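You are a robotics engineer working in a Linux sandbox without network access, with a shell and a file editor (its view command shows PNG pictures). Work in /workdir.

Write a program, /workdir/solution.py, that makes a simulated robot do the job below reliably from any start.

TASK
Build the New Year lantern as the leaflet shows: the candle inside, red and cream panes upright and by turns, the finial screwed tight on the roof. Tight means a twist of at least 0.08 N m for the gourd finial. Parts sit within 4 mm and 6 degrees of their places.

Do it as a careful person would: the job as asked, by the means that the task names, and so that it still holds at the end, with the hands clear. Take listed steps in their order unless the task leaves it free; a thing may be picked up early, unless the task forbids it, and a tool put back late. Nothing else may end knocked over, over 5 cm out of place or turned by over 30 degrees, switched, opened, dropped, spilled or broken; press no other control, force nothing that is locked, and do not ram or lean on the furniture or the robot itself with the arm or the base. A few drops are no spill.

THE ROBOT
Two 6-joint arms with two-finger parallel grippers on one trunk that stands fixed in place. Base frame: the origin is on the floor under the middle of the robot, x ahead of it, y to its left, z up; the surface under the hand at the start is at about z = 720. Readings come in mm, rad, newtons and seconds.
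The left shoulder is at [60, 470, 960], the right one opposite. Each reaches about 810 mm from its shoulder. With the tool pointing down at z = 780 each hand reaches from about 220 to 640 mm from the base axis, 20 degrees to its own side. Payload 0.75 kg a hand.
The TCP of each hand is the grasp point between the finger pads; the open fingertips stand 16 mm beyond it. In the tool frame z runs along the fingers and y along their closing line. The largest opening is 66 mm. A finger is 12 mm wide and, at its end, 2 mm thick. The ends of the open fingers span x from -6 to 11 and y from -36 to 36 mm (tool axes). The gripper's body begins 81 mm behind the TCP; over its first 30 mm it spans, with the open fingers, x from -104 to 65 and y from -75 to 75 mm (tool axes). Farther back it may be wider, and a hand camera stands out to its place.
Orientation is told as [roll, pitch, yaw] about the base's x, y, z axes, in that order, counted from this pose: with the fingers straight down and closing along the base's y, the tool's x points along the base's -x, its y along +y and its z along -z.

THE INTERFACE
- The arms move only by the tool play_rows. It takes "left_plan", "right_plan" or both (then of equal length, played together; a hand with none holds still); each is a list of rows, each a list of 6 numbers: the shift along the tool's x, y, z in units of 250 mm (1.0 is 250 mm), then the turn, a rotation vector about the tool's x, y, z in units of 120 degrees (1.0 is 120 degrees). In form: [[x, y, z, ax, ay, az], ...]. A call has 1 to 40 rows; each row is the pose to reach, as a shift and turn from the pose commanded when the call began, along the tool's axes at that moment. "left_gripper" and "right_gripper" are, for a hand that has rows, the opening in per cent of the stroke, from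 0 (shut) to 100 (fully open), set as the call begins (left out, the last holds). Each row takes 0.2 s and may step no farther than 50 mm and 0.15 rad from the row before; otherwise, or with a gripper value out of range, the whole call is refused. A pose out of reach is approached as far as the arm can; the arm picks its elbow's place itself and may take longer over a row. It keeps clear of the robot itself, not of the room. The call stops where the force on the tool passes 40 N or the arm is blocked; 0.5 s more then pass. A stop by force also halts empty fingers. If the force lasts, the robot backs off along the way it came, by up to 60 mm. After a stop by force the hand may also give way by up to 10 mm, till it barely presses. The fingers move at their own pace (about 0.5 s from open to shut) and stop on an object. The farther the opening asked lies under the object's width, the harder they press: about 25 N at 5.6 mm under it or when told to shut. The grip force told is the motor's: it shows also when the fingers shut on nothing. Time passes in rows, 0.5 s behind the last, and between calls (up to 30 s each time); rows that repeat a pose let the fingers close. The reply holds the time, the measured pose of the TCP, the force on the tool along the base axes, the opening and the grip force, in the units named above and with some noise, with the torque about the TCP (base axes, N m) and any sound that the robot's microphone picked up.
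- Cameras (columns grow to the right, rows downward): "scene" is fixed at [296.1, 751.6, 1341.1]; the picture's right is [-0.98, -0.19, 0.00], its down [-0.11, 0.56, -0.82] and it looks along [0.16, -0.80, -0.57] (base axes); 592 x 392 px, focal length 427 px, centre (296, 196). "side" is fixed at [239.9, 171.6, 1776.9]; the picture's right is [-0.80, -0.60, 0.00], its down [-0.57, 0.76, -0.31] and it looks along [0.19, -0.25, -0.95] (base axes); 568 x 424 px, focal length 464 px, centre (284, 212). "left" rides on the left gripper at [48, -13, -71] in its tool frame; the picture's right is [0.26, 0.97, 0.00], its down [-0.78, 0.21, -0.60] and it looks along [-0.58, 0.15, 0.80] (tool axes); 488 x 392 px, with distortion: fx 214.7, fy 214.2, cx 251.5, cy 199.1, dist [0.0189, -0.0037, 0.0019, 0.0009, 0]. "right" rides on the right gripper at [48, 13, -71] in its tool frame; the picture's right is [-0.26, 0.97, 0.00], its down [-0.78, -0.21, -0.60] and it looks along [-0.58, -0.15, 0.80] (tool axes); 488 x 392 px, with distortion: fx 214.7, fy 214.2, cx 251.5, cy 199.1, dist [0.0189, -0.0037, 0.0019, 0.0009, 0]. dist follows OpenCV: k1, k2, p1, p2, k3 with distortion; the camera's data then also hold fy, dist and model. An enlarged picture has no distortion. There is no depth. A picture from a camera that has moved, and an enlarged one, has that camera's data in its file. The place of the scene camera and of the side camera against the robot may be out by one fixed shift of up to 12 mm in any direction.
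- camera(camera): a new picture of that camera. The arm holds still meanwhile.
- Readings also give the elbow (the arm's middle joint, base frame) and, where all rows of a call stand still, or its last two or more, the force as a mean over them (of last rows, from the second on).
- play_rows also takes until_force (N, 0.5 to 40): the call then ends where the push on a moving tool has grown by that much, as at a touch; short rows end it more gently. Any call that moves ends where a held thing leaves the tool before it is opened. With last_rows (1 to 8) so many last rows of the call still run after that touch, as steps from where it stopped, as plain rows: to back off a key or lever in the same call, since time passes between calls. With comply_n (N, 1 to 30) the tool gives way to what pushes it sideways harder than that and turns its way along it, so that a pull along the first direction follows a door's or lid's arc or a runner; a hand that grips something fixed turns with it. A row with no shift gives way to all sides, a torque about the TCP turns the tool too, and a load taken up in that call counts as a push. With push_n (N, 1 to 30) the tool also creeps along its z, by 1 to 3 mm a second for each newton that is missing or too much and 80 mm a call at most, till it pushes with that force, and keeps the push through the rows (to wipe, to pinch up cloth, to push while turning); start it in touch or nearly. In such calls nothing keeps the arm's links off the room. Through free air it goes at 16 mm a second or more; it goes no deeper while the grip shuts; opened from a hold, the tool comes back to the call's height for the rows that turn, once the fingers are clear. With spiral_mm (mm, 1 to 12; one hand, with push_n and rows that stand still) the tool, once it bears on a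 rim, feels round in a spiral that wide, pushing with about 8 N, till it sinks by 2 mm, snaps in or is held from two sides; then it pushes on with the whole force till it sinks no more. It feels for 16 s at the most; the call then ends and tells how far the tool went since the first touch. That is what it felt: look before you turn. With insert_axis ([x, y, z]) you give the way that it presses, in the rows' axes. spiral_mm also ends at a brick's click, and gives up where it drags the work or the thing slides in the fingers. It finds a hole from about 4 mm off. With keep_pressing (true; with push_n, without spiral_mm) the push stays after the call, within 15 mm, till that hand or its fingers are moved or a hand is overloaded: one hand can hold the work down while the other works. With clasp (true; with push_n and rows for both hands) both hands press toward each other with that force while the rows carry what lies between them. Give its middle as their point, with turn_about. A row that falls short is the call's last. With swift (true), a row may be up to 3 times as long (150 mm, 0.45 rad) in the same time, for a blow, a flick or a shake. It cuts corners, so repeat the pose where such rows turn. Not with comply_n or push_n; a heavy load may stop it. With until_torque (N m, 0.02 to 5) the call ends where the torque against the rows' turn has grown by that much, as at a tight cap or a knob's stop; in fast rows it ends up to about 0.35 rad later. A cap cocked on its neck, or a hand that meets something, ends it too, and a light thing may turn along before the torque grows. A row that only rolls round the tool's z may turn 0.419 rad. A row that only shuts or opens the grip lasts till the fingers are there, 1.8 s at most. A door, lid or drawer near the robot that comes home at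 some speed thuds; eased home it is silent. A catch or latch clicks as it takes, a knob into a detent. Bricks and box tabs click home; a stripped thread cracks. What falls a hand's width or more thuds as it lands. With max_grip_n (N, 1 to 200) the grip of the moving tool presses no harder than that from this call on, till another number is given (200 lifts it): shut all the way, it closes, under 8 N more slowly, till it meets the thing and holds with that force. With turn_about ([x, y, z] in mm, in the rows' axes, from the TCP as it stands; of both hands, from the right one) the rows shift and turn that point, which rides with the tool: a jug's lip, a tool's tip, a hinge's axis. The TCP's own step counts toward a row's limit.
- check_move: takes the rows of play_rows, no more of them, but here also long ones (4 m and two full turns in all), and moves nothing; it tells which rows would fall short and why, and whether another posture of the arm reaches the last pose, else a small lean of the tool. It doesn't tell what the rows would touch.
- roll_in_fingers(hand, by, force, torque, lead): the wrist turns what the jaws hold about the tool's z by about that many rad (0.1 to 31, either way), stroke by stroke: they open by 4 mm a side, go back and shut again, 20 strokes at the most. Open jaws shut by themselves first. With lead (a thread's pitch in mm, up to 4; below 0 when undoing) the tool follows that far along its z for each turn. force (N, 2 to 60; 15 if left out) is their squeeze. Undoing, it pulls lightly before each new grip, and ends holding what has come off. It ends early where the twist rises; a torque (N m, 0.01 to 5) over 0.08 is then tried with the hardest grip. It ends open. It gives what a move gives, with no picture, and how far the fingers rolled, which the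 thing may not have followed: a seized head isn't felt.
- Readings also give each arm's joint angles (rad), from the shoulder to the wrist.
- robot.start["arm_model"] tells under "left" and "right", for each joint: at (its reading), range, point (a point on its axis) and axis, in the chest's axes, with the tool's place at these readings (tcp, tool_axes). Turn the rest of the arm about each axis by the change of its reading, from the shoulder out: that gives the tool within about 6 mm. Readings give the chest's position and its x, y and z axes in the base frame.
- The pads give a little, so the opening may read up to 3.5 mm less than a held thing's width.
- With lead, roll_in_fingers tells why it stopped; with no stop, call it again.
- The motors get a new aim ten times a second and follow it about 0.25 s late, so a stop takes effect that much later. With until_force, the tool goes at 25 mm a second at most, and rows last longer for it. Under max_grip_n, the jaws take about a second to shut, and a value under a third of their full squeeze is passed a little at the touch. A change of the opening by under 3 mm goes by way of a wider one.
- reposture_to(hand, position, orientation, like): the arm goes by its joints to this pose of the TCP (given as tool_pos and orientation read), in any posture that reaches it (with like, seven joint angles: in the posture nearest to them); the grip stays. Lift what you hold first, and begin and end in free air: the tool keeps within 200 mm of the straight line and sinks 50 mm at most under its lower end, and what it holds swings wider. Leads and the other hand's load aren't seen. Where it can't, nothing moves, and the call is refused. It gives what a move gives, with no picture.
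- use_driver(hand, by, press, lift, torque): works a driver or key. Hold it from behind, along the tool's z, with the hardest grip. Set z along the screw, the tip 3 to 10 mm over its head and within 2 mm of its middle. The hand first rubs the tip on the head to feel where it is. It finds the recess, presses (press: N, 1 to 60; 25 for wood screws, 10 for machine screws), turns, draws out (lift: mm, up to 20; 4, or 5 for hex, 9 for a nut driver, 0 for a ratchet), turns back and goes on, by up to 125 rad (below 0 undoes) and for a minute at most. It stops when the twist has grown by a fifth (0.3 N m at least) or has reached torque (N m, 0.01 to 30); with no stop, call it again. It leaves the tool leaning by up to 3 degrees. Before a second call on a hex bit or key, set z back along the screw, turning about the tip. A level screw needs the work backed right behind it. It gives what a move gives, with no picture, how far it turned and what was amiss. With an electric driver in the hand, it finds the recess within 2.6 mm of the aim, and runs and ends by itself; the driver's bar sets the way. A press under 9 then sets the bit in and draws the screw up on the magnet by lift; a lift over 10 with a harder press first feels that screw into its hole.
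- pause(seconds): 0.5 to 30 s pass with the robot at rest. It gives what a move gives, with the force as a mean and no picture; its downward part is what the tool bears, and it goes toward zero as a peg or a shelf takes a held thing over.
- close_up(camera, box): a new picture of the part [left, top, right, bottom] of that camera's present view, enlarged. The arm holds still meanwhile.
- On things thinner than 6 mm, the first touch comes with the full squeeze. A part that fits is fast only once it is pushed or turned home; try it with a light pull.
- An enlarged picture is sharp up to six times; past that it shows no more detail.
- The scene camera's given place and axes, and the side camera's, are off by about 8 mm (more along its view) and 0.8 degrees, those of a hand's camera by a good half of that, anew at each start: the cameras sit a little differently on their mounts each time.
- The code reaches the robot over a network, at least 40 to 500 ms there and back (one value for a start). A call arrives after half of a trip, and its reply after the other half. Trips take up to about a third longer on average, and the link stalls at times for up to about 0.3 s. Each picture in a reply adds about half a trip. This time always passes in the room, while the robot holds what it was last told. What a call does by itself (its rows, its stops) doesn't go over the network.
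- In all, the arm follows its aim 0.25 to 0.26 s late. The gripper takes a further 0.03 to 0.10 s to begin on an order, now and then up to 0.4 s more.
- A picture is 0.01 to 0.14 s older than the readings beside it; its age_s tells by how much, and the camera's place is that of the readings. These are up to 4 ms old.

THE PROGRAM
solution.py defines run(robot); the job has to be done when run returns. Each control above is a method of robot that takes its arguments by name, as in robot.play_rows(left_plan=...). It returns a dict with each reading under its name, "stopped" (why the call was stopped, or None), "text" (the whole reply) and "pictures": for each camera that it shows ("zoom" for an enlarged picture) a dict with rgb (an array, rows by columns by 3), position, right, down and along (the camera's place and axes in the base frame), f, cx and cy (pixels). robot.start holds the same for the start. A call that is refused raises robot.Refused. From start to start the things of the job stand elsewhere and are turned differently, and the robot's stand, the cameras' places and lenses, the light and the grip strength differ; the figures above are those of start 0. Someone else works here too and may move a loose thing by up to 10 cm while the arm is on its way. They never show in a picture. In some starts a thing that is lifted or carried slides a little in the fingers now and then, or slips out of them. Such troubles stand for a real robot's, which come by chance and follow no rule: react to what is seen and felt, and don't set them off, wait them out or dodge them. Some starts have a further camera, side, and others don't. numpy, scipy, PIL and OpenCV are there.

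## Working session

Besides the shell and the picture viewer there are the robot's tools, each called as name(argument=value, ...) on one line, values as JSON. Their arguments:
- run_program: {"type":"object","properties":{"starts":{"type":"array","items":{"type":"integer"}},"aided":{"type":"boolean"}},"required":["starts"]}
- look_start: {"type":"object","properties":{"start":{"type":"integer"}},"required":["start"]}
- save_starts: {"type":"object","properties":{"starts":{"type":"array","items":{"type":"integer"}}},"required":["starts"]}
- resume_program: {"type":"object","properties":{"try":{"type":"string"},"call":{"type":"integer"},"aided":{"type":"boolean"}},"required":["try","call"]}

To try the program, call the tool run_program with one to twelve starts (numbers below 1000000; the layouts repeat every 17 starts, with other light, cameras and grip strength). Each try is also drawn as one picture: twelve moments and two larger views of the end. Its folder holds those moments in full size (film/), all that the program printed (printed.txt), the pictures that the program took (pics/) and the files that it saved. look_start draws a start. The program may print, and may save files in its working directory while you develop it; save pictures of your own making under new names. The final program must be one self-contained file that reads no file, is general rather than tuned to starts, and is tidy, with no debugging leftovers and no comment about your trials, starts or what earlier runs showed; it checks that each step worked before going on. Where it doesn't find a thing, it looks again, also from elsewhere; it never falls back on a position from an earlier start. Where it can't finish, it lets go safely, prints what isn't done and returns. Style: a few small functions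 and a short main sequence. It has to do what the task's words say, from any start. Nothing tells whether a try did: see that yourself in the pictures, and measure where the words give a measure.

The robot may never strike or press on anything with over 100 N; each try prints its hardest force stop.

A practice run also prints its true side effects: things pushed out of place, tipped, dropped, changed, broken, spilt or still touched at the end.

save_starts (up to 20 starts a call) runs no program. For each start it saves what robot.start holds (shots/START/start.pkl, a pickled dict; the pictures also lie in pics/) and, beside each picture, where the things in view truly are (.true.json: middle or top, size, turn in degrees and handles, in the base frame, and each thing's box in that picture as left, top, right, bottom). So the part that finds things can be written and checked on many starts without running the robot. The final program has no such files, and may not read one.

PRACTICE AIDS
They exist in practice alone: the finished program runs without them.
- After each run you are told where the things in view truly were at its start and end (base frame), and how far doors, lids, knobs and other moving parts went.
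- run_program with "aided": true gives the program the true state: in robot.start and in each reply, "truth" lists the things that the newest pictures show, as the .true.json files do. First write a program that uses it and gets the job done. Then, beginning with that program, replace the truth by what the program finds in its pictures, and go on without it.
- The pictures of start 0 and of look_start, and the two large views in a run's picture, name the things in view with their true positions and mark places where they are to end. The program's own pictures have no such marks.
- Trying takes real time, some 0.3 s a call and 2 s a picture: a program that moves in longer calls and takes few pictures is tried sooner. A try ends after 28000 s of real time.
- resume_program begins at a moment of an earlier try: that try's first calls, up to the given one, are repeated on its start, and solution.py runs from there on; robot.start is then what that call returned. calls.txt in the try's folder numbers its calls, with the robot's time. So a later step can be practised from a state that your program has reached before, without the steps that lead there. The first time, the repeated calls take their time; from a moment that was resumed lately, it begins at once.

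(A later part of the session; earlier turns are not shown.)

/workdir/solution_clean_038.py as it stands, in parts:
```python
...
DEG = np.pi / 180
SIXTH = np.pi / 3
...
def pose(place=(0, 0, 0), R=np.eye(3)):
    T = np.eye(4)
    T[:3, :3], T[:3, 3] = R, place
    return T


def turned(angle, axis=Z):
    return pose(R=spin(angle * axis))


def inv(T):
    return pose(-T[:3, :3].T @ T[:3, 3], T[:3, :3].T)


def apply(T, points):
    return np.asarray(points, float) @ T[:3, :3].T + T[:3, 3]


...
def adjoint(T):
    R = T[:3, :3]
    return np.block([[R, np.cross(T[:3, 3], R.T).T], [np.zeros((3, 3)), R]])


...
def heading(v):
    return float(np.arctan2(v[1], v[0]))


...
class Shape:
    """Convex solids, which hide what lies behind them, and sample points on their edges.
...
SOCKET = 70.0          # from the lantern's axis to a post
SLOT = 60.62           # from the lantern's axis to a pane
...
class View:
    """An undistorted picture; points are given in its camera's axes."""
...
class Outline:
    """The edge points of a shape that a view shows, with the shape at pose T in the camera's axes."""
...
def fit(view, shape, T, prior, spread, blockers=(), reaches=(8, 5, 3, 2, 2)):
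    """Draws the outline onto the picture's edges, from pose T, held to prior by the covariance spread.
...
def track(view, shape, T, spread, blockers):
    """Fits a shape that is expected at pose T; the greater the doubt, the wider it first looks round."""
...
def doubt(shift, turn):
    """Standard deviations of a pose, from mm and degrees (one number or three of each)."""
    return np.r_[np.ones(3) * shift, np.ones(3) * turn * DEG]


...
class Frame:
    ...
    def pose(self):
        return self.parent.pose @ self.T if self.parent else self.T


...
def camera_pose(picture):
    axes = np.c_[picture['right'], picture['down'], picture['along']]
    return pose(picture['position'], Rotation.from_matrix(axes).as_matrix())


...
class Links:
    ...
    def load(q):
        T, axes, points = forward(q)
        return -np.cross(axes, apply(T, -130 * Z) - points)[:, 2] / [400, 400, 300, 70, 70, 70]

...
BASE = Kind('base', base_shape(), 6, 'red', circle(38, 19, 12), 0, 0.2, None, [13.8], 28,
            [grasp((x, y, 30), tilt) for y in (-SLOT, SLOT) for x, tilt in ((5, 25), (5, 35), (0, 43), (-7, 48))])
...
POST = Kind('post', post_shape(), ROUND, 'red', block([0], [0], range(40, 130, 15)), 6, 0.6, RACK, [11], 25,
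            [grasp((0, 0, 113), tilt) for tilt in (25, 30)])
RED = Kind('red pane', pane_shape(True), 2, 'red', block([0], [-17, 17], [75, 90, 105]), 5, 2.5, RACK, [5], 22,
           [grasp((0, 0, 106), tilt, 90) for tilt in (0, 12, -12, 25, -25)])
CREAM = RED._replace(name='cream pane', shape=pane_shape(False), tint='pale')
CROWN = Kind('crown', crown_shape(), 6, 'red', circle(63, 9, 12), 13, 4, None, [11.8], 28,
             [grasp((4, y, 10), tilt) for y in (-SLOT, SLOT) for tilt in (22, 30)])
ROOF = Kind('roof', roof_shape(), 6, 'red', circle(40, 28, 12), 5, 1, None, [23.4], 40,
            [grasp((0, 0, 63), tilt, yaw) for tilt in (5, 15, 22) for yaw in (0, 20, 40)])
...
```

View /workdir/tmp/sheet.png

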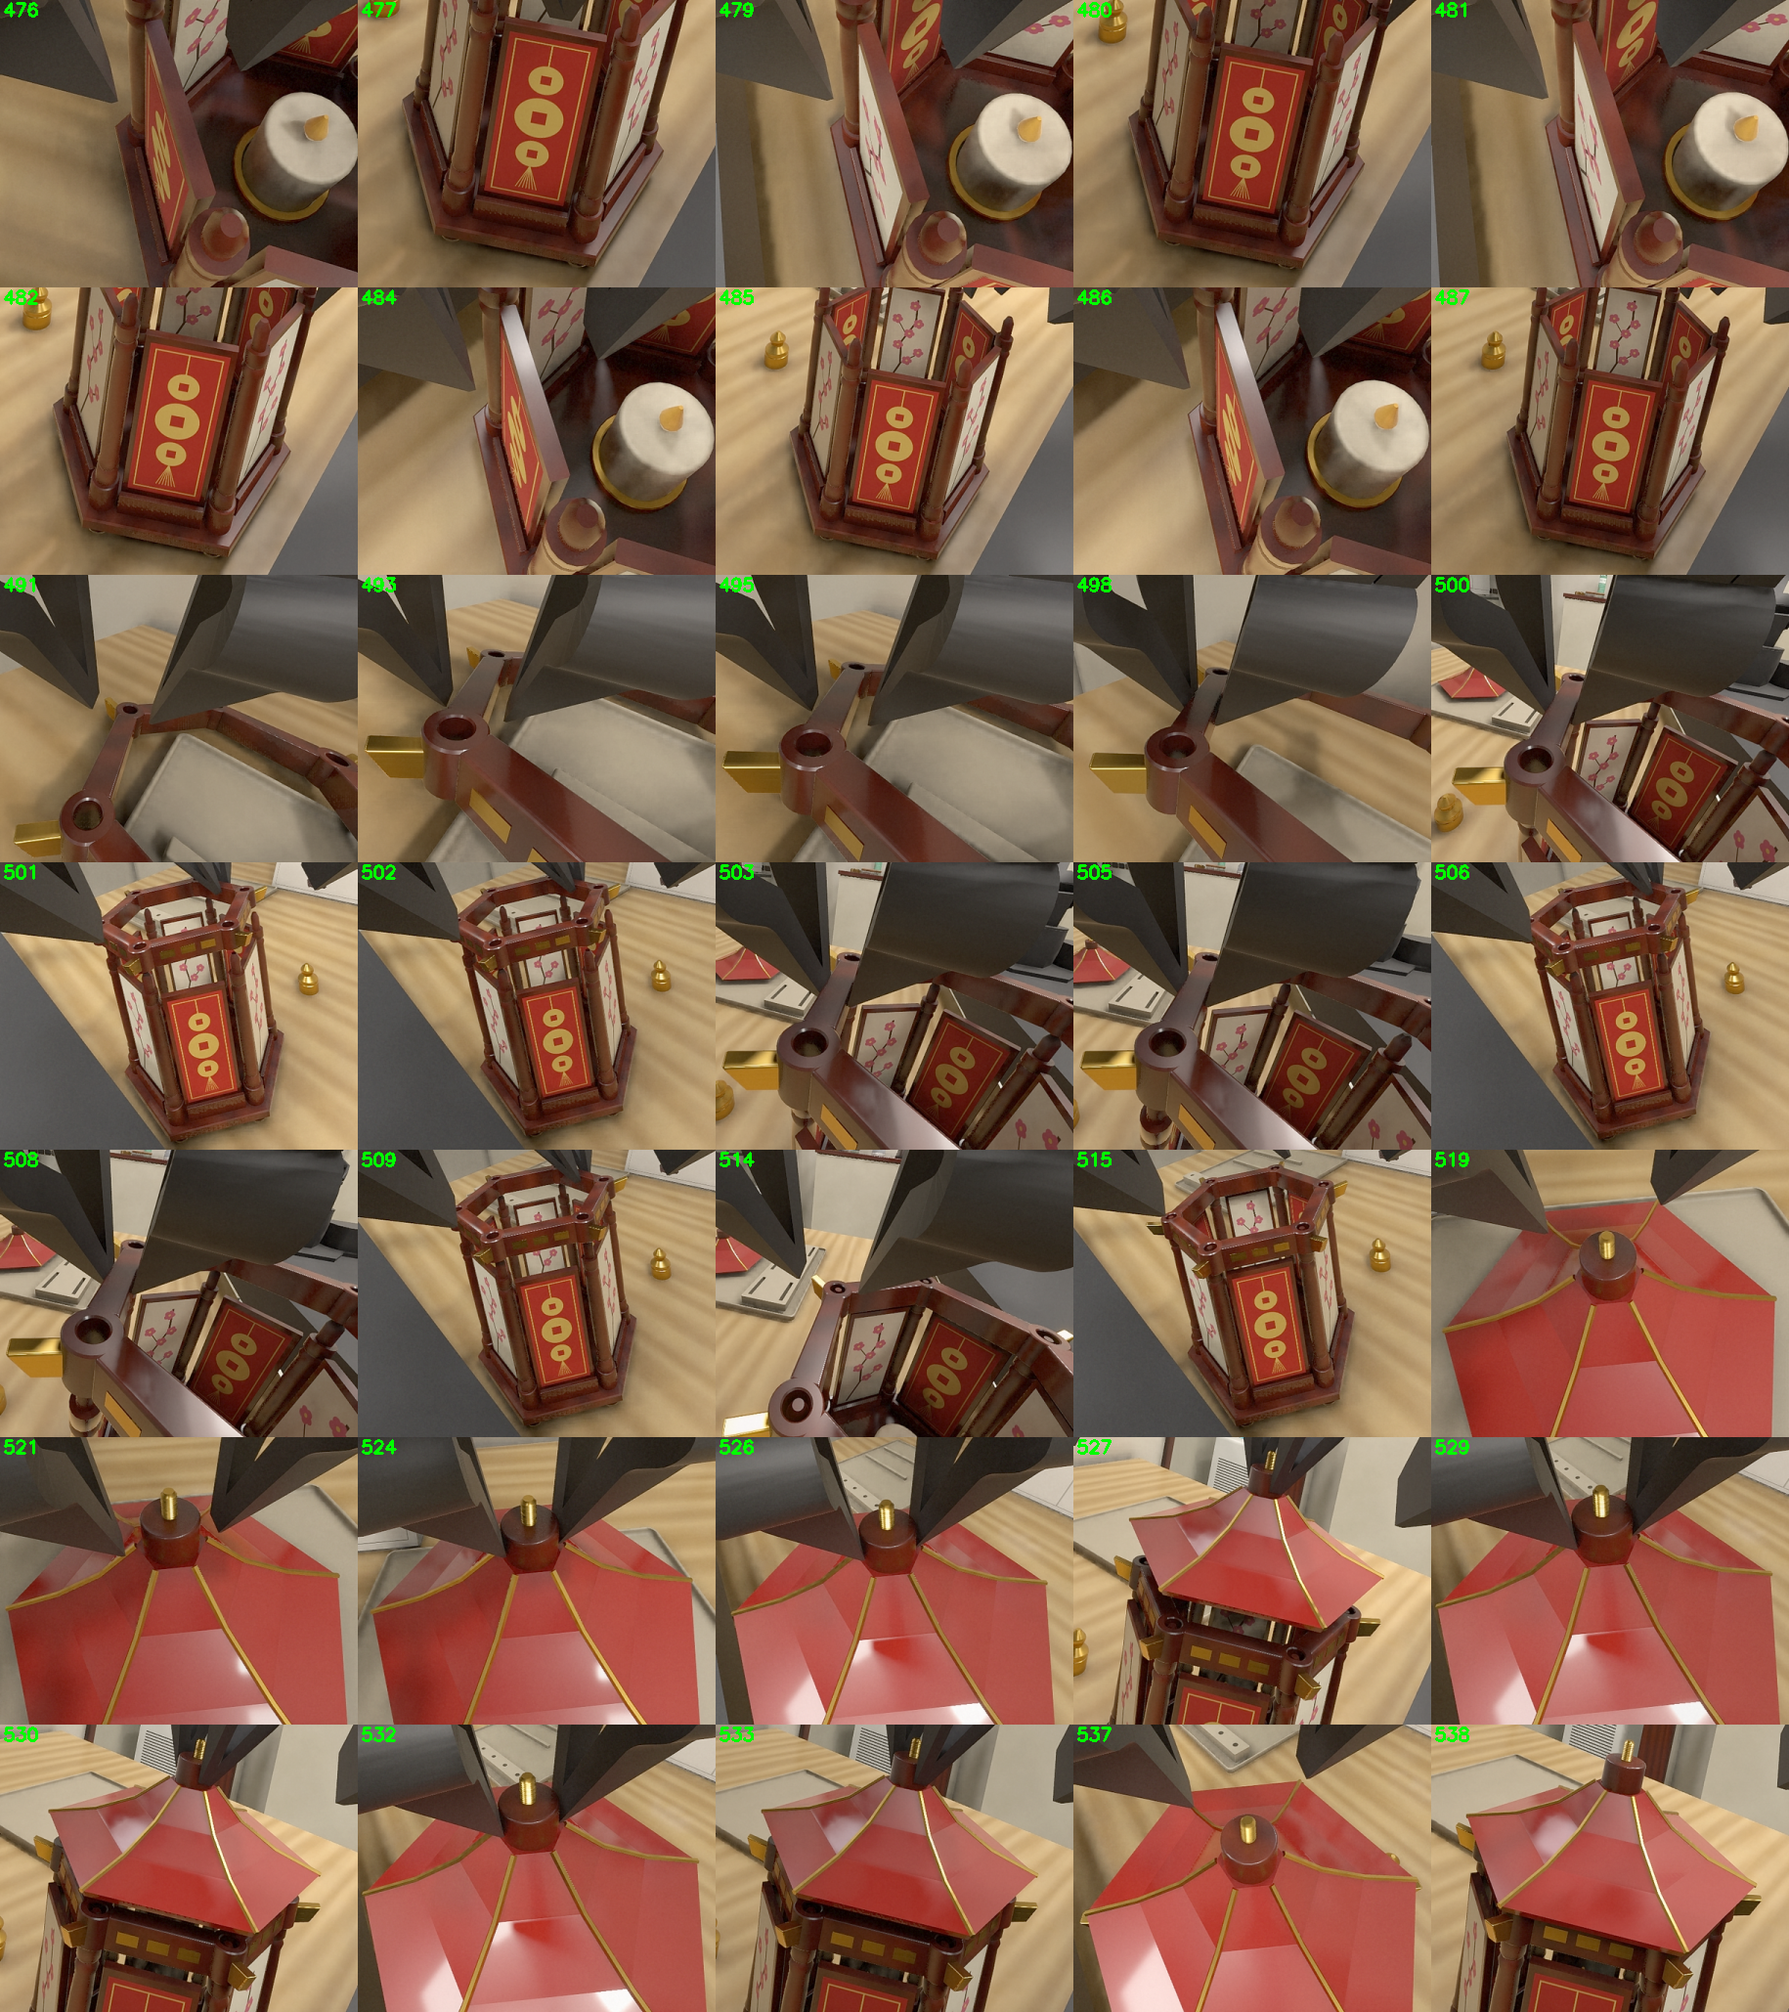

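```bash
cd /workdir && cat src/c_vision.py | sed -n 1,148p; sed -n 1,130p src/f_look.py
```

```text
# ---------------------------------------------------------------- fitting models to pictures

class View:
    """An undistorted picture; points are given in its camera's axes."""

    def __init__(self, picture):
        self.f, self.centre = picture['f'], np.array([picture['cx'], picture['cy']]) - 0.5
        self.image = cv2.GaussianBlur(picture['rgb'].astype(np.float32), (0, 0), 0.8)
        self.size = np.array(self.image.shape[1::-1])
        self.maps = {}

    def pixel(self, points):
        return self.centre + self.f * points[..., :2] / np.maximum(points[..., 2:], 1)

    def shows(self, points, margin=3):
        uv = self.pixel(points)
        return (points[..., 2] > 15) & (uv > margin).all(-1) & (uv < self.size - 1 - margin).all(-1)

    def sample(self, uv):
        uv = uv.astype(np.float32)
        return cv2.remap(self.image, uv[..., 0], uv[..., 1], cv2.INTER_LINEAR, borderMode=cv2.BORDER_REPLICATE)

    def tint(self, name, points):
        """From 0 to 1, how well the picture has the colour red, gold or pale at these points."""
        if name not in self.maps:
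            r, g, b = np.log(self.image + 14).transpose(2, 0, 1)
            red, gold = r - g - 0.5 * (g - b), g - b - 0.5 * (r - g)
            self.maps['red'], self.maps['gold'] = np.clip((red - 0.1) / 0.2, 0, 1), np.clip((gold - 0.45) / 0.25, 0, 1)
            self.maps['pale'] = (1 - self.maps['red']) * (1 - self.maps['gold']) * (g > np.median(g) - 0.5)
        i, j = np.moveaxis(np.clip(np.round(self.pixel(points)), 0, self.size - 1).astype(int), -1, 0)
        return self.maps[name][j, i] * self.shows(points)

    def edge_maps(self, cell):
        """How clearly an edge faces each of 16 ways (and of 8, sign aside), at 1/cell size."""
        if cell not in self.maps:
            small = np.log(cv2.resize(self.image, None, fx=1 / cell, fy=1 / cell, interpolation=cv2.INTER_AREA) + 14)
            gx, gy = cv2.Sobel(small, -1, 1, 0) / 8, cv2.Sobel(small, -1, 0, 1) / 8
            total, maps = (gx * gx + gy * gy).mean(2) + 0.03 ** 2, []
            for a in np.arange(16) * np.pi / 8:
                g = gx * np.float32(np.cos(a)) + gy * np.float32(np.sin(a))
                maps.append(cv2.GaussianBlur(((g * g).mean(2) / total) ** 2 * (g.mean(2) > 0), (0, 0), 0.8))
            maps = np.array(maps)
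            maps[:, [0, -1]] = maps[:, :, [0, -1]] = 0
            self.maps[cell] = np.concatenate([maps, maps[:8] + maps[8:]])
        return self.maps[cell]


class Outline:
    """The edge points of a shape that a view shows, with the shape at pose T in the camera's axes."""

    def __init__(self, view, shape, T, blockers=(), every=1):
        rows, eye = shape.rows[::every], inv(T)[:3, 3]
        sight = unit(eye - rows[:, :3])
        f1, f2 = (sight * rows[:, 6:9]).sum(1), (sight * rows[:, 9:12]).sum(1)
        rim = f1 * f2 < 0
        ok = (rim | (rows[:, 12] > 0) & (np.minimum(f1, f2) > 0.05)) & view.shows(apply(T, rows[:, :3]))
        ok[ok] = ~shape.hides(rows[ok, :3], eye, -0.2)
        for other, T_other, grow in blockers:
            ok[ok] = ~other.hides(apply(inv(T_other) @ T, rows[ok, :3]), inv(T_other)[:3, 3], grow)
        rows, rim = rows[ok], rim[ok]
        self.local, self.points = rows[:, :3], apply(T, rows[:, :3])
        self.uv = view.pixel(self.points)
        along = view.pixel(self.points + 0.1 * rows[:, 3:6] @ T[:3, :3].T) - self.uv
        outward = view.pixel(self.points + 0.05 * (rows[:, 6:9] + rows[:, 9:12]) @ T[:3, :3].T) - self.uv
        self.normal = unit(np.c_[along[:, 1], -along[:, 0]])
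        self.normal[rim & ((outward * self.normal).sum(1) > 0)] *= -1
        self.sign = rows[:, 13] * (rim | (rows[:, 6:9] == rows[:, 9:12]).all(1))
        self.weight = rows[:, 14] * np.linalg.norm(along, axis=1) * self.points[:, 2] / (0.1 * view.f)
        self.amount = float(self.weight.sum() * shape.step * every)

    def moved(self, steps):
        return self.local + steps[:, None, :3] + np.cross(steps[:, None, 3:], self.local)


def edges_near(view, line, reach):
    """For each outline point, the offsets of the picture's edges along its normal, and their clearness."""
    steps = np.arange(-reach - 2, reach + 2.01, 0.5)
    across = line.uv[:, None] + steps[None, :, None] * line.normal[:, None]
    tangent = line.normal[:, None, ::-1] * [-1, 1]
    colour = sum(view.sample(across + k * tangent) for k in (-1.2, 0, 1.2)) / 3
    slope = (colour[:, 4:] - colour[:, :-4]) / 2
    contrast = (slope / ((colour[:, 4:] + colour[:, :-4]) / 2 + 14))[:, 1:-1]
    size = np.sqrt((slope * slope).mean(2))
    a, b, c = size[:, :-2], size[:, 1:-1], size[:, 2:]
    peak = (b > a) & (b >= c)
    energy = (contrast * contrast).mean(2) * np.where(line.sign[:, None] * contrast.mean(2) < 0, 0.02, 1)
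    clear = peak * energy / (energy + 0.035 ** 2) * np.sqrt(b / (size.max(1, keepdims=True) + 1e-6))
    return steps[3:-3] + 0.25 * (a - c) / np.where(peak, a - 2 * b + c, -1), clear


def fit(view, shape, T, prior, spread, blockers=(), reaches=(8, 5, 3, 2, 2)):
    """Draws the outline onto the picture's edges, from pose T, held to prior by the covariance spread.

    Gives the pose, the share of the outline that lies on edges, and the information gained.
    """
    hold = np.linalg.inv(spread)
    for reach in reaches:
        line = Outline(view, shape, T, blockers)
        if line.amount < 20:
            return T, 0.0, np.zeros((6, 6))
        offset, clear = edges_near(view, line, reach)
        pull = np.c_[line.normal * view.f, -(line.normal * (line.uv - view.centre)).sum(1)]
        pull = pull / line.points[:, 2:] @ T[:3, :3]
        J = np.c_[pull, np.cross(line.local, pull)]
        gone, step = between(prior, T), np.zeros(6)
        for width in reach * np.array([0.7, 0.5, 0.4, 0.33, 0.33]):
            vote = clear * np.exp(-0.5 * ((offset - (J @ step)[:, None]) / width) ** 2)
            total = vote.sum(1)
            trust = line.weight * total / (total + 0.15) / (2 + 2 * width ** 2)
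            info = (J.T * trust) @ J
            step = np.linalg.solve(info + hold, (J.T * trust) @ ((vote * offset).sum(1) / (total + 1e-9)) - hold @ gone)
        T = T @ nudge(step)
    hit = (clear * np.exp(-0.5 * ((offset - (J @ step)[:, None]) / 1.2) ** 2)).max(1)
    return T, float(hit @ line.weight / line.weight.sum()), info


def sweep(view, line, T, steps, cell):
    """The share of the outline that lies on edges, at pose T moved by each of these steps."""
    maps = view.edge_maps(cell)
    way = np.round(np.arctan2(line.normal[:, 1], line.normal[:, 0]) * 8 / np.pi).astype(int)
    way = np.where(line.sign == 0, 16 + way % 8, (way + 8 * (line.sign < 0)) % 16)
    uv = (view.pixel(apply(T, line.moved(steps))) + 0.5) / cell
    uv = np.clip(uv, 0, np.array(maps.shape[:0:-1]) - 1).astype(int)
    return maps[way, uv[..., 1], uv[..., 0]] @ line.weight / line.weight.sum()


SCATTER = np.random.default_rng(0).normal(size=(2000, 6)) * np.linspace(0, 1, 2000)[:, None] ** 0.25 * 1.5


def track(view, shape, T, spread, blockers):
    """Fits a shape that is expected at pose T; the greater the doubt, the wider it first looks round."""
    line = Outline(view, shape, T, blockers, 1 + len(shape.rows) // 400)
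    if line.amount < 20:
        return T, 0.0, np.zeros((6, 6))
    steps = SCATTER @ np.linalg.cholesky(spread).T
    stray = ((view.pixel(apply(T, line.moved(steps[::20]))) - line.uv) * line.normal).sum(2).std(0).max()
    best = fit(view, shape, T, T, spread, blockers)
    if best[1] < (0.5 if stray < 2 else 0.72):
        cell = int(np.clip(stray / 5, 2, 8))
        scores = sweep(view, line, T, steps, cell) * (1 - 0.006 * (SCATTER ** 2).sum(1))
        for step in steps[np.argsort(-scores)[:5]]:
            found = fit(view, shape, T @ nudge(step), T, spread, blockers, (3 * cell + 4, 2 * cell + 3, 6, 4, 3, 2, 2))
            best = found if found[1] > best[1] + 0.01 else best
            if best[1] > 0.75:
                break
    return best


# ---------------------------------------------------------------- the things of the job

def grasp(point, tilt, yaw=0.0):
    """The tool's pose in a thing's axes, with the pads at this point; angles in degrees."""
    return pose(point) @ turned(yaw * DEG) @ turned(np.pi - tilt * DEG, Y) @ pose(-PAD)


# turns: how many turns about its axis look alike; skin: points that show its tint; floor: how high over
# the table it waits; askew: by how many degrees it may lean there; rack: what hides its foot there;
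# widths: what the shut fingers may measure on it.
Kind = namedtuple('Kind', 'name shape turns tint skin floor askew rack widths opening grasps')
ROUND = 24
RACK = solid_shape(block([-10, 10], [-28, 28], [-5, 15.5]))
TRUNK = solid_shape(block([40, 180], [-420, 420], [TABLE, 838]))
BASE = Kind('base', base_shape(), 6, 'red', circle(38, 19, 12), 0, 0.2, None, [13.8], 28,
            [grasp((x, y, 30), tilt) for y in (-SLOT, SLOT) for x, tilt in ((5, 25), (5, 35), (0, 43), (-7, 48))])
CANDLE = Kind('candle', candle_shape(), ROUND, 'pale', lathe([(10, 25), (10, 45)], 4), 5, 0.4, None, [38], 58,
              [grasp((0, 0, 40), tilt) for tilt in (20, 30)])
POST = Kind('post', post_shape(), ROUND, 'red', block([0], [0], range(40, 130, 15)), 6, 0.6, RACK, [11], 25,
            [grasp((0, 0, 113), tilt) for tilt in (25, 30)])
RED = Kind('red pane', pane_shape(True), 2, 'red', block([0], [-17, 17], [75, 90, 105]), 5, 2.5, RACK, [5], 22,
           [grasp((0, 0, 106), tilt, 90) for tilt in (0, 12, -12, 25, -25)])
CREAM = RED._replace(name='cream pane', shape=pane_shape(False), tint='pale')
CROWN = Kind('crown', crown_shape(), 6, 'red', circle(63, 9, 12), 13, 4, None, [11.8], 28,
             [grasp((4, y, 10), tilt) for y in (-SLOT, SLOT) for tilt in (22, 30)])
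ROOF = Kind('roof', roof_shape(), 6, 'red', circle(40, 28, 12), 5, 1, None, [23.4], 40,
            [grasp((0, 0, 63), tilt, yaw) for tilt in (5, 15, 22) for yaw in (0, 20, 40)])
FINIAL = Kind('finial', finial_shape(pose()), ROUND, 'gold', lathe([(5, 6), (5, 16)], 4), 3, 0.5, None, [24.6, 15], 42,
              [grasp((0, 0, 11), tilt) for tilt in (30, 38, 44, 49)])
LYING = pose((-10, 0, 12.3)) @ turned(np.pi / 2, Y)   # the finial over a spot on which it lies on its side
FALLEN = Kind('finial', finial_shape(LYING), 1, 'gold', block([-4, 4], [-4, 4], [8, 16]), 1, 1, None, [24.6, 38.6], 50,
              [grasp((0, 0, 13), tilt, way) for tilt in (0, 25, 38, 49) for way in (0, 180)])
# depth: how deep a kind's seat is; slack: from how far off it finds it; rise: from how high it comes down.
Way = namedtuple('Way', 'depth slack rise')
WAY_IN = {'candle': Way(7, 1.6, 22), 'post': Way(17, 1.8, 32), 'red pane': Way(18, 1.6, 156), 'cream pane': Way(18, 1.6, 156),
          'crown': Way(17, 2.5, 32), 'roof': Way(9, 2.0, 24), 'finial': Way(4, 1.2, 19)}
BY_THE_KNOB = [grasp((0, 0, 31), tilt) for tilt in range(46, 59, 3)]   # the finial where it stands far out
TO_STAND_UP = [grasp((0, 0, 13), 50, 180), grasp((0, 0, 13), -40)]   # the fallen finial, from the side of its knob
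ANYHOW = [grasp((9.3 * (way % 180 > 0), 0, 13), tilt, way + yaw)   # the fallen finial, also askew or by its ends
          for tilt in (25, 38, 49) for way in range(0, 360, 90) for yaw in (0, 15, -15)]
FROM_ABOVE = [grasp((-PAD[0], 0, 10), 0)]   # the finial on the axis about which the wrist rolls


class Thing(Frame):
    def __init__(self, known, kind):
        super().__init__(known, None, pose(), doubt(0, 0))
        self.kind, self.found, self.rack = kind, False, None
        self.origin, self.seat, self.grasp, self.tries, self.done = None, None, None, 0, False

    @property
    def shape(self):
        return self.kind.shape

    def expect(self, T, shift, turn):
        """Sets it standing about there."""
        askew = self.kind.askew
        self.put(None, T, doubt([shift, shift, 1.0 if self.kind is BASE else 3.0], [askew, askew, turn]))

    def sits(self):
        """Whether it sits straight, its foot and middle near their places; a further try may be less exact."""
        points, turn = [0 * Z, self.shape.ball[0][2] * Z], between(self.seat, self.T)[3:]
        off = apply(self.T, points) - apply(self.seat, points)
        off[off[:, 2] < 0, 2] /= 3   # it cannot truly lie deeper than its seat
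        near = np.linalg.norm(off, axis=1).max() < min(2.4 + 0.4 * self.tries, 4.0)
        return near and length(turn * [1, 1, self.kind.turns < ROUND]) < 5 * DEG

    def alike(self):
        return [turned(k * 2 * np.pi / self.kind.turns) for k in range(self.kind.turns)]


def model_noise(shape, T):
    """How far a fit may be off for the model's own errors: most along the line of sight."""
    middle, size = shape.ball
    sight = inv(T)[:3, 3] - middle
    A = adjoint(pose(middle)) * doubt(0.12, 8 / size)
    depth = np.r_[sight * 0.22 / size, 0, 0, 0]
    return A @ A.T + np.outer(depth, depth)


class Scene:
    """The arms and the things, and what the hand cameras tell of them."""
    GOOD = 0.45

    def __init__(self, robot):
        self.robot, self.known = robot, Filter()
        self.left, self.right = self.arms = [Arm(robot, self.known, side) for side in ('left', 'right')]
        kinds = [BASE, CANDLE] + 6 * [POST] + 3 * [RED] + 3 * [CREAM] + [CROWN, ROOF, FINIAL]
        self.things = [Thing(self.known, kind) for kind in kinds]

    def all(self, *kinds):
        return [thing for thing in self.things if thing.kind.name in [kind.name for kind in kinds]]

    def other(self, arm):
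        return self.right if arm is self.left else self.left

    def blockers(self, arm, thing=None):
        """What may hide a thing from this arm's camera, in the camera's axes."""
        eye, other = inv(arm.camera.pose), self.other(arm)
        bodies = [(arm.shape(case=False), arm.pose, 0.8), (other.shape(), other.pose, 2.0), (TRUNK, pose(), 2.0)]
        bodies += [(t.shape, t.pose, 0.3) for t in self.things if t.found and t is not thing]
        bodies += [(thing.rack, thing.pose, 0.0)] if thing and thing.rack else []
        return [(shape, eye @ T, grow) for shape, T, grow in bodies]

    def zoom(self, arm, *things):
        """An enlarged picture of where the things are expected; None if that is out of view."""
        corners, full = [], np.array([488, 392])
        for thing in things:
            T, _, spread = self.known.relate(arm.camera, thing)
            points = apply(T, thing.shape.cloud)
            uv = [251, 199] + 216 * points[:, :2] / np.maximum(points[:, 2:], 1)
            uv = uv[((uv > 0) & (uv < full)).all(1)]
            stray = np.sqrt(np.trace(spread[:3, :3]) + np.trace(spread[3:, 3:]) * thing.shape.ball[1] ** 2)
            margin = 6 + 216 * stray / np.linalg.norm(points, axis=1).mean()
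            corners += [uv.min(0) - margin, uv.max(0) + margin] if len(uv) > 10 else []
        if not corners:
            return None
        low, high = np.clip([np.min(corners, 0), np.max(corners, 0)], 0, full)
        size = full * max(((high - low) / full).max(), 0.2)
        corner = np.clip((low + high - size) / 2, 0, full - size)
        return arm.picture(np.r_[corner, corner + size])

    def measure(self, arm, view, thing, least=GOOD):
        """Fits the thing in a picture and, if that fits well, learns from it. Gives the score."""
        T, _, spread = self.known.relate(arm.camera, thing)
        noise = model_noise(thing.shape, T)
        found, score, info = track(view, thing.shape, T, spread + noise, self.blockers(arm, thing))
        if score >= least:
            self.known.correct(arm.camera, thing, found, info, noise)
```

```bash
cd /workdir && sed -n 60,196p src/a_geometry.py | grep -n "class Shape" -A62 | head -90; sed -n 130,209p src/f_look.py | head -40
```

```text
58:class Shape:
59-    """Convex solids, which hide what lies behind them, and sample points on their edges.
60-
61-    A row holds a point, its edge's direction, the normals of the two faces that meet there,
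62-    whether it shows as a crease, the sign of the step in brightness across it, and a weight.
63-    """
64-
65-    def __init__(self, step=2.5):
66-        self.step, self.solids, self.wires, self.rows = step, [], [], np.zeros((0, 15))
67-
68-    def line(self, a, b, n1, n2, crease=True, sign=0, weight=1.0):
69-        a, b = np.asarray(a, float), np.asarray(b, float)
70-        n = max(1, round(length(b - a) / self.step))
71-        rest = np.r_[unit(b - a), n1, n2, crease, sign, weight * length(b - a) / n / self.step]
72-        points = a + (np.arange(n)[:, None] + 0.5) / n * (b - a)
73-        self.rows = np.vstack([self.rows, np.c_[points, np.tile(rest, (n, 1))]])
74-
75-    def solid(self, points, keep=lambda a, b: True, **style):
76-        hull = ConvexHull(points)
77-        middle = points.mean(0)
78-        radius = np.linalg.norm(points - middle, axis=1).max()
79-        self.solids.append((np.unique(hull.equations.round(5), axis=0), middle, radius))
80-        for i, (corners, neighbours) in enumerate(zip(hull.simplices, hull.neighbors)):
81-            for k, j in enumerate(neighbours):
82-                n1, n2 = hull.equations[i, :3], hull.equations[j, :3]
83-                a, b = points[np.delete(corners, k)]
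84-                if j > i and n1 @ n2 < 0.9999:
85-                    self.wires.append(np.linspace(a, b, 2 + int(length(b - a) / 6)))
86-                    if keep and keep(a, b):
87-                        self.line(a, b, n1, n2, n1 @ n2 < 0.8, **style)
88-
89-    def mark(self, points, normal=Z, **style):
90-        """A closed line drawn on a face, anticlockwise; sign 1 is brighter within."""
91-        for a, b in zip(points, np.roll(points, -1, 0)):
92-            self.line(a, b, normal, normal, **style)
93-
94-    @cached_property
95-    def cloud(self):
96-        """Points some 6 mm apart on all edges."""
97-        points = np.vstack(self.wires)
98-        return points[np.unique(np.round(points / 6), axis=0, return_index=True)[1]]
99-
100-    @cached_property
101-    def ball(self):
102-        middle = (self.cloud.min(0) + self.cloud.max(0)) / 2
103-        return middle, np.linalg.norm(self.cloud - middle, axis=1).max() + 4
104-
105-    def hides(self, points, eye, grow=0.0):
106-        hidden, rays = np.zeros(len(points), bool), eye - points
107-        ways = unit(rays)
108-
109-        def passing(middle, radius):
110-            arm = middle - points
111-            return (arm * arm).sum(1) - (arm * ways).sum(1) ** 2 < (radius + 2 * grow + 1) ** 2
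112-
113-        for planes, middle, radius in self.solids if passing(*self.ball).any() else ():
114-            near = np.flatnonzero(passing(middle, radius) & ~hidden)
115-            rate = rays[near] @ planes[:, :3].T + 1e-12
116-            t = -(points[near] @ planes[:, :3].T + planes[:, 3] - grow) / rate
117-            enter, leave = np.where(rate < 0, t, 0).max(1), np.where(rate >= 0, t, 1).min(1)
118-            hidden[near] = np.maximum(enter, 0) < np.minimum(leave, 1)
119-        return hidden
120-
            self.known.correct(arm.camera, thing, found, info, noise)
        return score

    def look(self, arm, thing, *beside, wide=False):
        """Lists which are seen, of a thing and those beside it; wide makes room for them in the picture."""
        view = self.zoom(arm, thing, *beside[:wide * len(beside)])
        return [t for t in (*beside, thing) if view and self.measure(arm, view, t) >= self.GOOD]

    def look_at_fingers(self, arm):
        """Finds how the camera sits on the hand."""
        view, noise = arm.picture(), np.diag(doubt(0.2, 0.3) ** 2)
        T, _, spread = self.known.relate(arm.camera, arm.hand)
        found, score, info = track(view, arm.shape(case=False), T, spread + noise, ())
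        if score >= self.GOOD:
            self.known.correct(arm.camera, arm.hand, found, info, noise)
        return score >= self.GOOD

    def guesses(self, arm, view, kind):
        """Poses on the table where the picture has a kind's tint and outline, the likeliest first."""
        eye, blockers, best = inv(arm.camera.pose), self.blockers(arm), []
        grid = np.mgrid[190:850:2.5, -560:560:2.5, :1].reshape(3, -1).T + (TABLE + kind.floor) * Z
        grid = grid[view.shows(apply(eye, grid + kind.shape.ball[0])) & (apply(eye, grid)[:, 2] < 600)]
        grid = grid[view.tint(kind.tint, apply(eye, grid[:, None] + kind.skin)).mean(1) > 0.5]
        yaws = {ROUND: [0], 6: range(0, 60, 5), 2: [0], 1: range(0, 360, 15)}[kind.turns]
        patch = (grid[:, :2] // 35) @ [1000, 1]
        for spots in (grid[patch == p] for p in np.unique(patch)):
            scored = []
            for T in (pose(spots.mean(0)) @ turned(yaw * DEG) for yaw in yaws):
                hiding = blockers + ([(kind.rack, eye @ T, 0.0)] if kind.rack else [])
                line = Outline(view, kind.shape, eye @ T, hiding, 1 + len(kind.shape.rows) // 300)
                if line.amount > kind.shape.ball[1] * 1.3:
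                    steps = np.c_[apply(inv(T), spots), 0 * spots]
                    scores = sweep(view, line, eye @ T, steps, 2 if kind.shape.ball[1] > 85 else 1)
                    scored.append((scores.max(), T @ nudge(steps[scores.argmax()])))
            best += sorted(scored, key=lambda guess: -guess[0])[:1]
        return sorted(best, key=lambda guess: -guess[0])

    def confirm(self, arm, kind, T):
        """Looks closely whether a missing thing of this kind stands about there, and takes it in if so."""
        thing = self.missing(kind)[0]
```

```bash
cd /workdir && cat > dev/lean.py <<'E'
import sys,json,glob,numpy as np,cv2
sys.path.insert(0,'/workdir')
from solution_clean_038 import *
np.set_printoptions(precision=1,suppress=True,linewidth=200)
def join(parts):
    s=Shape()
    for sh,T in parts:
        r=sh.rows.copy(); r[:,:3]=apply(T,r[:,:3])
        for k in 3,6,9: r[:,k:k+3]=r[:,k:k+3]@T[:3,:3].T
        s.rows=np.vstack([s.rows,r]); s.wires+= [apply(T,w) for w in sh.wires]
        for pl,m,rad in sh.solids:
            n=pl[:,:3]@T[:3,:3].T; s.solids.append((np.c_[n,pl[:,3]-n@T[:3,3]],apply(T,m),rad))
    return s
posts=[(POST.shape,turned(k*SIXTH)@pose((SOCKET,0,21))) for k in range(6)]
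slots=[turned((k+.5)*SIXTH)@pose((SLOT,0,20)) for k in range(6)]
FR={0:join([(BASE.shape,pose())]+posts),1:join([(BASE.shape,pose()),(CROWN.shape,pose(148*Z))]+posts),2:join([(BASE.shape,pose()),(CROWN.shape,pose(148*Z)),(ROOF.shape,pose(157*Z))]+posts)}
def measure(s,i,b,red,level,T0=None):
    f=f'runs/038_start{s}/pics/{i:03d}_zoom'; j=json.load(open(f+'.json')); j['rgb']=cv2.imread(f+'.png')[:,:,::-1]
    v=View(j); eye=inv(camera_pose(j)); B=pose((b[0],b[1],720))@turned(b[2]*DEG); T=eye@B
    ang=[heading((B@S)[:3,3]-B[:3,3]) for S in slots]
    kinds=[RED if round((a-red*DEG)/SIXTH)%2==0 else CREAM for a in ang]
    A=adjoint(inv(T))*doubt(6,2.0); sp=A@A.T+np.diag(doubt(1,1)**2)
    if T0 is None:
        full=join([(FR[level],pose())]+[(k.shape,S) for k,S in zip(kinds,slots)])
        T,sc,_=track(v,full,T,sp,[])
    else: T=T0
    for _ in range(2): T,sc,_=fit(v,FR[level],T,T,sp,[(k.shape,T@S,.3) for k,S in zip(kinds,slots)],(6,4,3,2,2))
    out=[]
    for n,(k,S) in enumerate(zip(kinds,slots)):
        bl=[(FR[level],T,.3)]+[(kk.shape,T@SS,.3) for m,(kk,SS) in enumerate(zip(kinds,slots)) if m!=n]
        if Outline(v,k.shape,T@S,bl).amount<90: continue
        F,c,_=track(v,k.shape,T@S,np.diag(doubt([.8,.3,.3],[.3,3,1])**2),bl)
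        if c>0.45: out.append('%d°:%.1f(%.2f)'%(round(ang[n]/DEG),(apply(inv(T@S)@F,124*Z))[0],c))
    print(s,i,'frame %.2f'%sc,'top out mm',' '.join(out),flush=True); return T
if __name__=='__main__':
    s=int(sys.argv[1]); b,red={91:((288,-76,-33),-3),88:((292,-74,-15),15),87:((291,-78,15),45)}[s]
    for a in sys.argv[2:]:
        i,l=map(int,a.split(':')); measure(s,i,b,red,l)
E
(timeout 100 python3 dev/lean.py 91 487:0 501:0 506:0 509:0 515:1 527:1 538:2 731:2 730:2 > tmp/l91.txt 2>&1 &
timeout 100 python3 dev/lean.py 88 486:0 491:0 498:1 510:1 518:2 669:2 670:2 > tmp/l88.txt 2>&1;  timeout 100 python3 dev/lean.py 87 511:0 514:0 520:1 544:2 795:2 796:2 > tmp/l87.txt 2>&1; wait); cat tmp/l91.txt tmp/l88.txt tmp/l87.txt
```

```text
91 487 frame 0.74 top out mm -3°:0.8(0.81) 57°:-0.2(0.73) 117°:-0.7(0.91) 177°:-0.2(0.83) -123°:-0.1(0.80) -63°:1.3(0.97)
91 501 frame 0.71 top out mm 57°:9.9(0.67) 177°:-1.0(0.78) -123°:3.4(0.88) -63°:-0.8(0.85)
91 506 frame 0.69 top out mm 57°:9.9(0.67) 177°:-0.9(0.77) -123°:3.4(0.88) -63°:-0.8(0.84)
91 509 frame 0.67 top out mm 57°:9.4(0.67) 177°:-1.2(0.77) -123°:2.3(0.88) -63°:-1.1(0.82)
91 515 frame 0.73 top out mm -3°:6.2(0.67) 57°:1.5(0.84) 117°:2.5(0.61) 177°:0.7(0.80) -123°:3.3(0.89) -63°:-0.9(0.88)
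91 527 frame 0.26 top out mm 57°:13.0(0.55) 117°:23.1(0.68) 177°:0.6(0.50)
91 538 frame 0.67 top out mm 57°:9.9(0.71) 117°:9.8(0.87) 177°:-0.2(0.67)
91 731 frame 0.57 top out mm 57°:7.1(0.78) 117°:-1.5(0.75) 177°:-0.3(0.64)
91 730 frame 0.52 top out mm 117°:1.6(0.55) 177°:-0.5(0.53) -123°:2.1(0.89)
88 486 frame 0.67 top out mm 15°:1.2(0.50) 75°:1.3(0.63) 135°:-0.3(0.51) -165°:0.2(0.68) -105°:-0.2(0.83)
88 491 frame 0.66 top out mm 15°:1.7(0.51) 75°:1.1(0.58) 135°:-0.6(0.47) -165°:0.1(0.69) -105°:-0.2(0.83)
88 498 frame 0.72 top out mm 15°:1.3(0.76) 75°:2.4(0.82) -165°:-0.1(0.67) -105°:-0.5(0.85)
88 510 frame 0.38 top out mm 75°:-0.8(0.81) 135°:-1.3(0.87)
88 518 frame 0.62 top out mm 75°:-0.2(0.86) 135°:-0.5(0.89)
88 669 frame 0.66 top out mm -165°:-8.9(0.84) -105°:-9.4(0.81)
88 670 frame 0.66 top out mm 75°:-0.2(0.84) 135°:-0.5(0.84)
87 511 frame 0.67 top out mm 45°:1.1(0.59) 165°:-0.2(0.71) -135°:-0.8(0.84) -75°:0.3(0.65) -15°:0.9(0.55)
87 514 frame 0.67 top out mm 45°:1.3(0.53) 105°:0.7(0.51) 165°:-0.1(0.66) -135°:-1.1(0.86) -75°:0.2(0.68)
87 520 frame 0.71 top out mm 45°:1.2(0.87) 105°:0.7(0.71) 165°:0.5(0.72) -135°:-0.7(0.87) -75°:-0.6(0.70)
87 544 frame 0.70 top out mm 45°:1.0(0.67) 105°:-0.1(0.93) 165°:-0.1(0.71)
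87 795 frame 0.64 top out mm 165°:-0.2(0.74) -135°:-1.1(0.83) -75°:-8.1(0.80)
87 796 frame 0.68 top out mm 45°:1.4(0.78) 105°:-0.4(0.84) 165°:-0.0(0.74)
```

```bash
cd /workdir && cat src/g_moves.py; python3 - <<'E'
import cv2,numpy as np
ims=[np.clip(255*(cv2.imread(f'runs/038_start91/pics/{i}_zoom.png')/255.)**0.7,0,255).astype(np.uint8)[::-1,::-1] for i in (486,487,498,500,501,509,514,515)]
print(ims[0].shape)
cv2.imwrite('tmp/sheet.png',np.vstack([np.hstack(ims[:4]),np.hstack(ims[4:])]))
E
timeout 100 python3 dev/lean.py 91 477:0 480:0 482:0 485:0 502:0
```

```text
# ---------------------------------------------------------------- getting about

LIMB = solid_shape(lathe([(40, -20), (40, FORE)], 8))


class Cell(Scene):
    """Moves the arms so that they keep clear of the things and of each other."""

    def bodies(self, arm, T, opening=None):
        q = arm.joints(T)
        forearm = arm.links.stand.T @ pose(forward(q)[2][2], spin(q[0] * Z) @ spin((q[1] + q[2]) * Y))
        return [(arm.shape(opening), T), (LIMB, forearm)]

    def gaps(self, arm, T, opening=None, ignore=None, loaded=False):
        """How far the arm at T keeps from each obstacle; loaded counts in what it holds, and the table."""
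        other = self.other(arm)
        own = self.bodies(arm, T, opening) + ([(arm.held.shape, T @ arm.held.T)] if loaded and arm.held else [])
        rest = [(t.shape, t.pose, 0) for t in self.things if t.found and t is not arm.held and t is not ignore]
        rest += [(shape, P, 15) for shape, P in self.bodies(other, other.pose)] + [(TRUNK, pose(), 8)]
        gaps = [min(shape.gap(obstacle, inv(S) @ P) for shape, S in own) - margin for obstacle, P, margin in rest]
        return np.array(gaps + [apply(S, shape.cloud)[:, 2].min() - TABLE - 20 for shape, S in own if loaded])

    def choose(self, arm, poses, rise=0.0, opening=None, ignore=None, room=15.0, extra=0.0):
        """The cost and index of the easiest of these tool poses that keeps clear, also when raised."""
        costs = [max(arm.strain(T), arm.strain(raised(T, rise))) for T in poses]
        costs, best = np.array(costs) + extra, (np.inf, None)
        for i in np.argsort(costs):
            if costs[i] >= best[0]:
                break
            gap = min(self.gaps(arm, raised(poses[i], height), opening, ignore).min() for height in {0, rise / 2, rise})
            cramp = max(1 - gap / room, 0)
            cost = costs[i] + 1.5 * cramp + 4 * cramp ** 4
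            if gap > room / 8 and cost < best[0]:
                best = cost, i
        return best

    def home(self, arm):
        return arm.radial(np.array([300, 380 * arm.sign, 1030.0]), 25 * DEG)

    def detours(self, arm, A, B):
        """Routes that rise from A and come down to B."""
        top = max(A[2, 3], B[2, 3])
        for via in [], [self.home(arm)]:
            for rise in 0, 35, 70, 110, 160:
                vias = [raised(A, top + rise - A[2, 3])] + via + [raised(B, top + rise - B[2, 3])]
                for k in 0, -1:
                    while arm.strain(vias[k]) > 2.0 and vias[k][2, 3] > (A, B)[k][2, 3] + 10:
                        vias[k] = raised(vias[k], -10)
                legs = [arm.arc(a, b) for a, b in zip(vias, vias[1:])]
                yield arm.line(A, vias[0]) + sum(legs, []) + arm.line(vias[-1], B)

    def routes(self, arm, A, B):
        """The direct route, the detours, and those that leave and arrive along the fingers."""
        yield arm.arc(A, B)
        yield from self.detours(arm, A, B)
        a, b = (min((T @ pose(-back * Z) for back in (80, 60, 40, 20, 0)), key=lambda T: max(arm.strain(T), 6)) for T in (A, B))
        for path in self.detours(arm, a, b):
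            yield arm.line(A, a) + path + arm.line(b, B)

    def room_on(self, arm, path, opening, wanted, least):
        """The least room on a path: 1 if the gaps are as wanted, 0 if they only just do. It gives up under least."""
        needed = np.minimum(wanted - 3, 2)
        room, last, stride = np.inf, arm.pose, 6
        for T in (arm.tool(q) for a, b in zip(path, path[1:]) for q in np.linspace(a, b, 7)[1:]):
            gone = between(last, T)
            if room > least and length(gone[:3]) + 150 * length(gone[3:]) > stride:
                gaps = self.gaps(arm, T, opening, loaded=True)
                room, last, stride = min(room, *(gaps - needed) / (wanted - needed)), T, max(gaps.min() - 14, 5)
        return room

    def route(self, arm, B, opening):
        """The first route to B that has room, or the roomiest."""
        A, best = arm.pose, (-np.inf, None)
        wide = max(arm.width, opening or 0)
        wanted = np.min([self.gaps(arm, T, wide, loaded=True) for T in (A, B)], 0).clip(max=20) - 3
        for path in self.routes(arm, A, B):
            best = max(best, (self.room_on(arm, path, wide, wanted, best[0]), path), key=lambda route: route[0])
            if best[0] >= 1:
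                break
        if best[0] < 0:
            raise Trouble('no free way for the %s arm' % arm.side)
        return best[1]

    def travel(self, arm, B, opening=None):
        """Goes to B through free air; after a stop it rises a little and sets out anew."""
        for _ in range(3):
            stopped = arm.follow(self.route(arm, B, opening), opening)
            if arm.held:
                self.loosen(arm, 2)
            if not stopped:
                return
            arm.glide(raised(arm.pose, 25))
        raise Trouble('the %s arm was stopped on its way' % arm.side)

    def withdraw(self):
        for arm in self.arms:
            if not within(self.home(arm), arm.pose, doubt(20, 6)):
                self.travel(arm, self.home(arm))

    def loosen(self, arm, amount):
        """Allows for a held thing having slid in the fingers."""
        arm.held.blur(amount * doubt([1.0, 0.12, 1.0], [0.25, 1.5, 0.4]), pose(PAD))

    def vantage(self, arm, point, distance, tilt=30, turn=0):
        """The tool's pose that shows a point just beyond the fingertips; angles in degrees."""
        T = arm.radial(point, tilt * DEG, turn * DEG)
        return T @ pose(-apply(arm.camera.T, distance * unit(np.array([0, -0.45, 1]))))

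    def view(self, arm, point, distance, tilt=30, turn=0, room=30.0):
        """Goes to look at a point, as nearly as it can from this distance and direction; tells whether it could."""
        ways = [(d, t, a) for d in (0, 30, 60, 100) for t in (0, -12, 12, 24) for a in (0, -20, 20, -40, 40)]
        poses = [self.vantage(arm, point, distance + d, tilt + t, turn + a) for d, t, a in ways]
        _, i = self.choose(arm, poses, 0, 66, room=room, extra=np.abs(ways) @ [0.006, 0.015, 0.01])
        if i is not None:
            self.travel(arm, poses[i], 66)
        return i is not None
(392, 488, 3)
91 477 frame 0.75 top out mm 57°:0.2(0.74) 117°:-1.2(0.91) 177°:-0.2(0.79) -123°:0.0(0.74)
91 480 frame 0.73 top out mm 57°:-0.3(0.75) 117°:-0.9(0.91) 177°:-0.1(0.80) -123°:-0.1(0.77) -63°:0.2(0.97)
91 482 frame 0.74 top out mm 57°:-0.3(0.76) 117°:-0.9(0.91) 177°:-0.1(0.80) -123°:-0.2(0.78) -63°:0.2(0.97)
91 485 frame 0.74 top out mm -3°:0.8(0.82) 57°:-0.2(0.74) 117°:-0.7(0.91) 177°:-0.2(0.83) -123°:-0.1(0.80) -63°:1.2(0.97)
91 502 frame 0.70 top out mm -3°:4.8(0.45) 57°:9.8(0.67) 177°:-1.0(0.78) -123°:3.4(0.88) -63°:-0.8(0.85)
```

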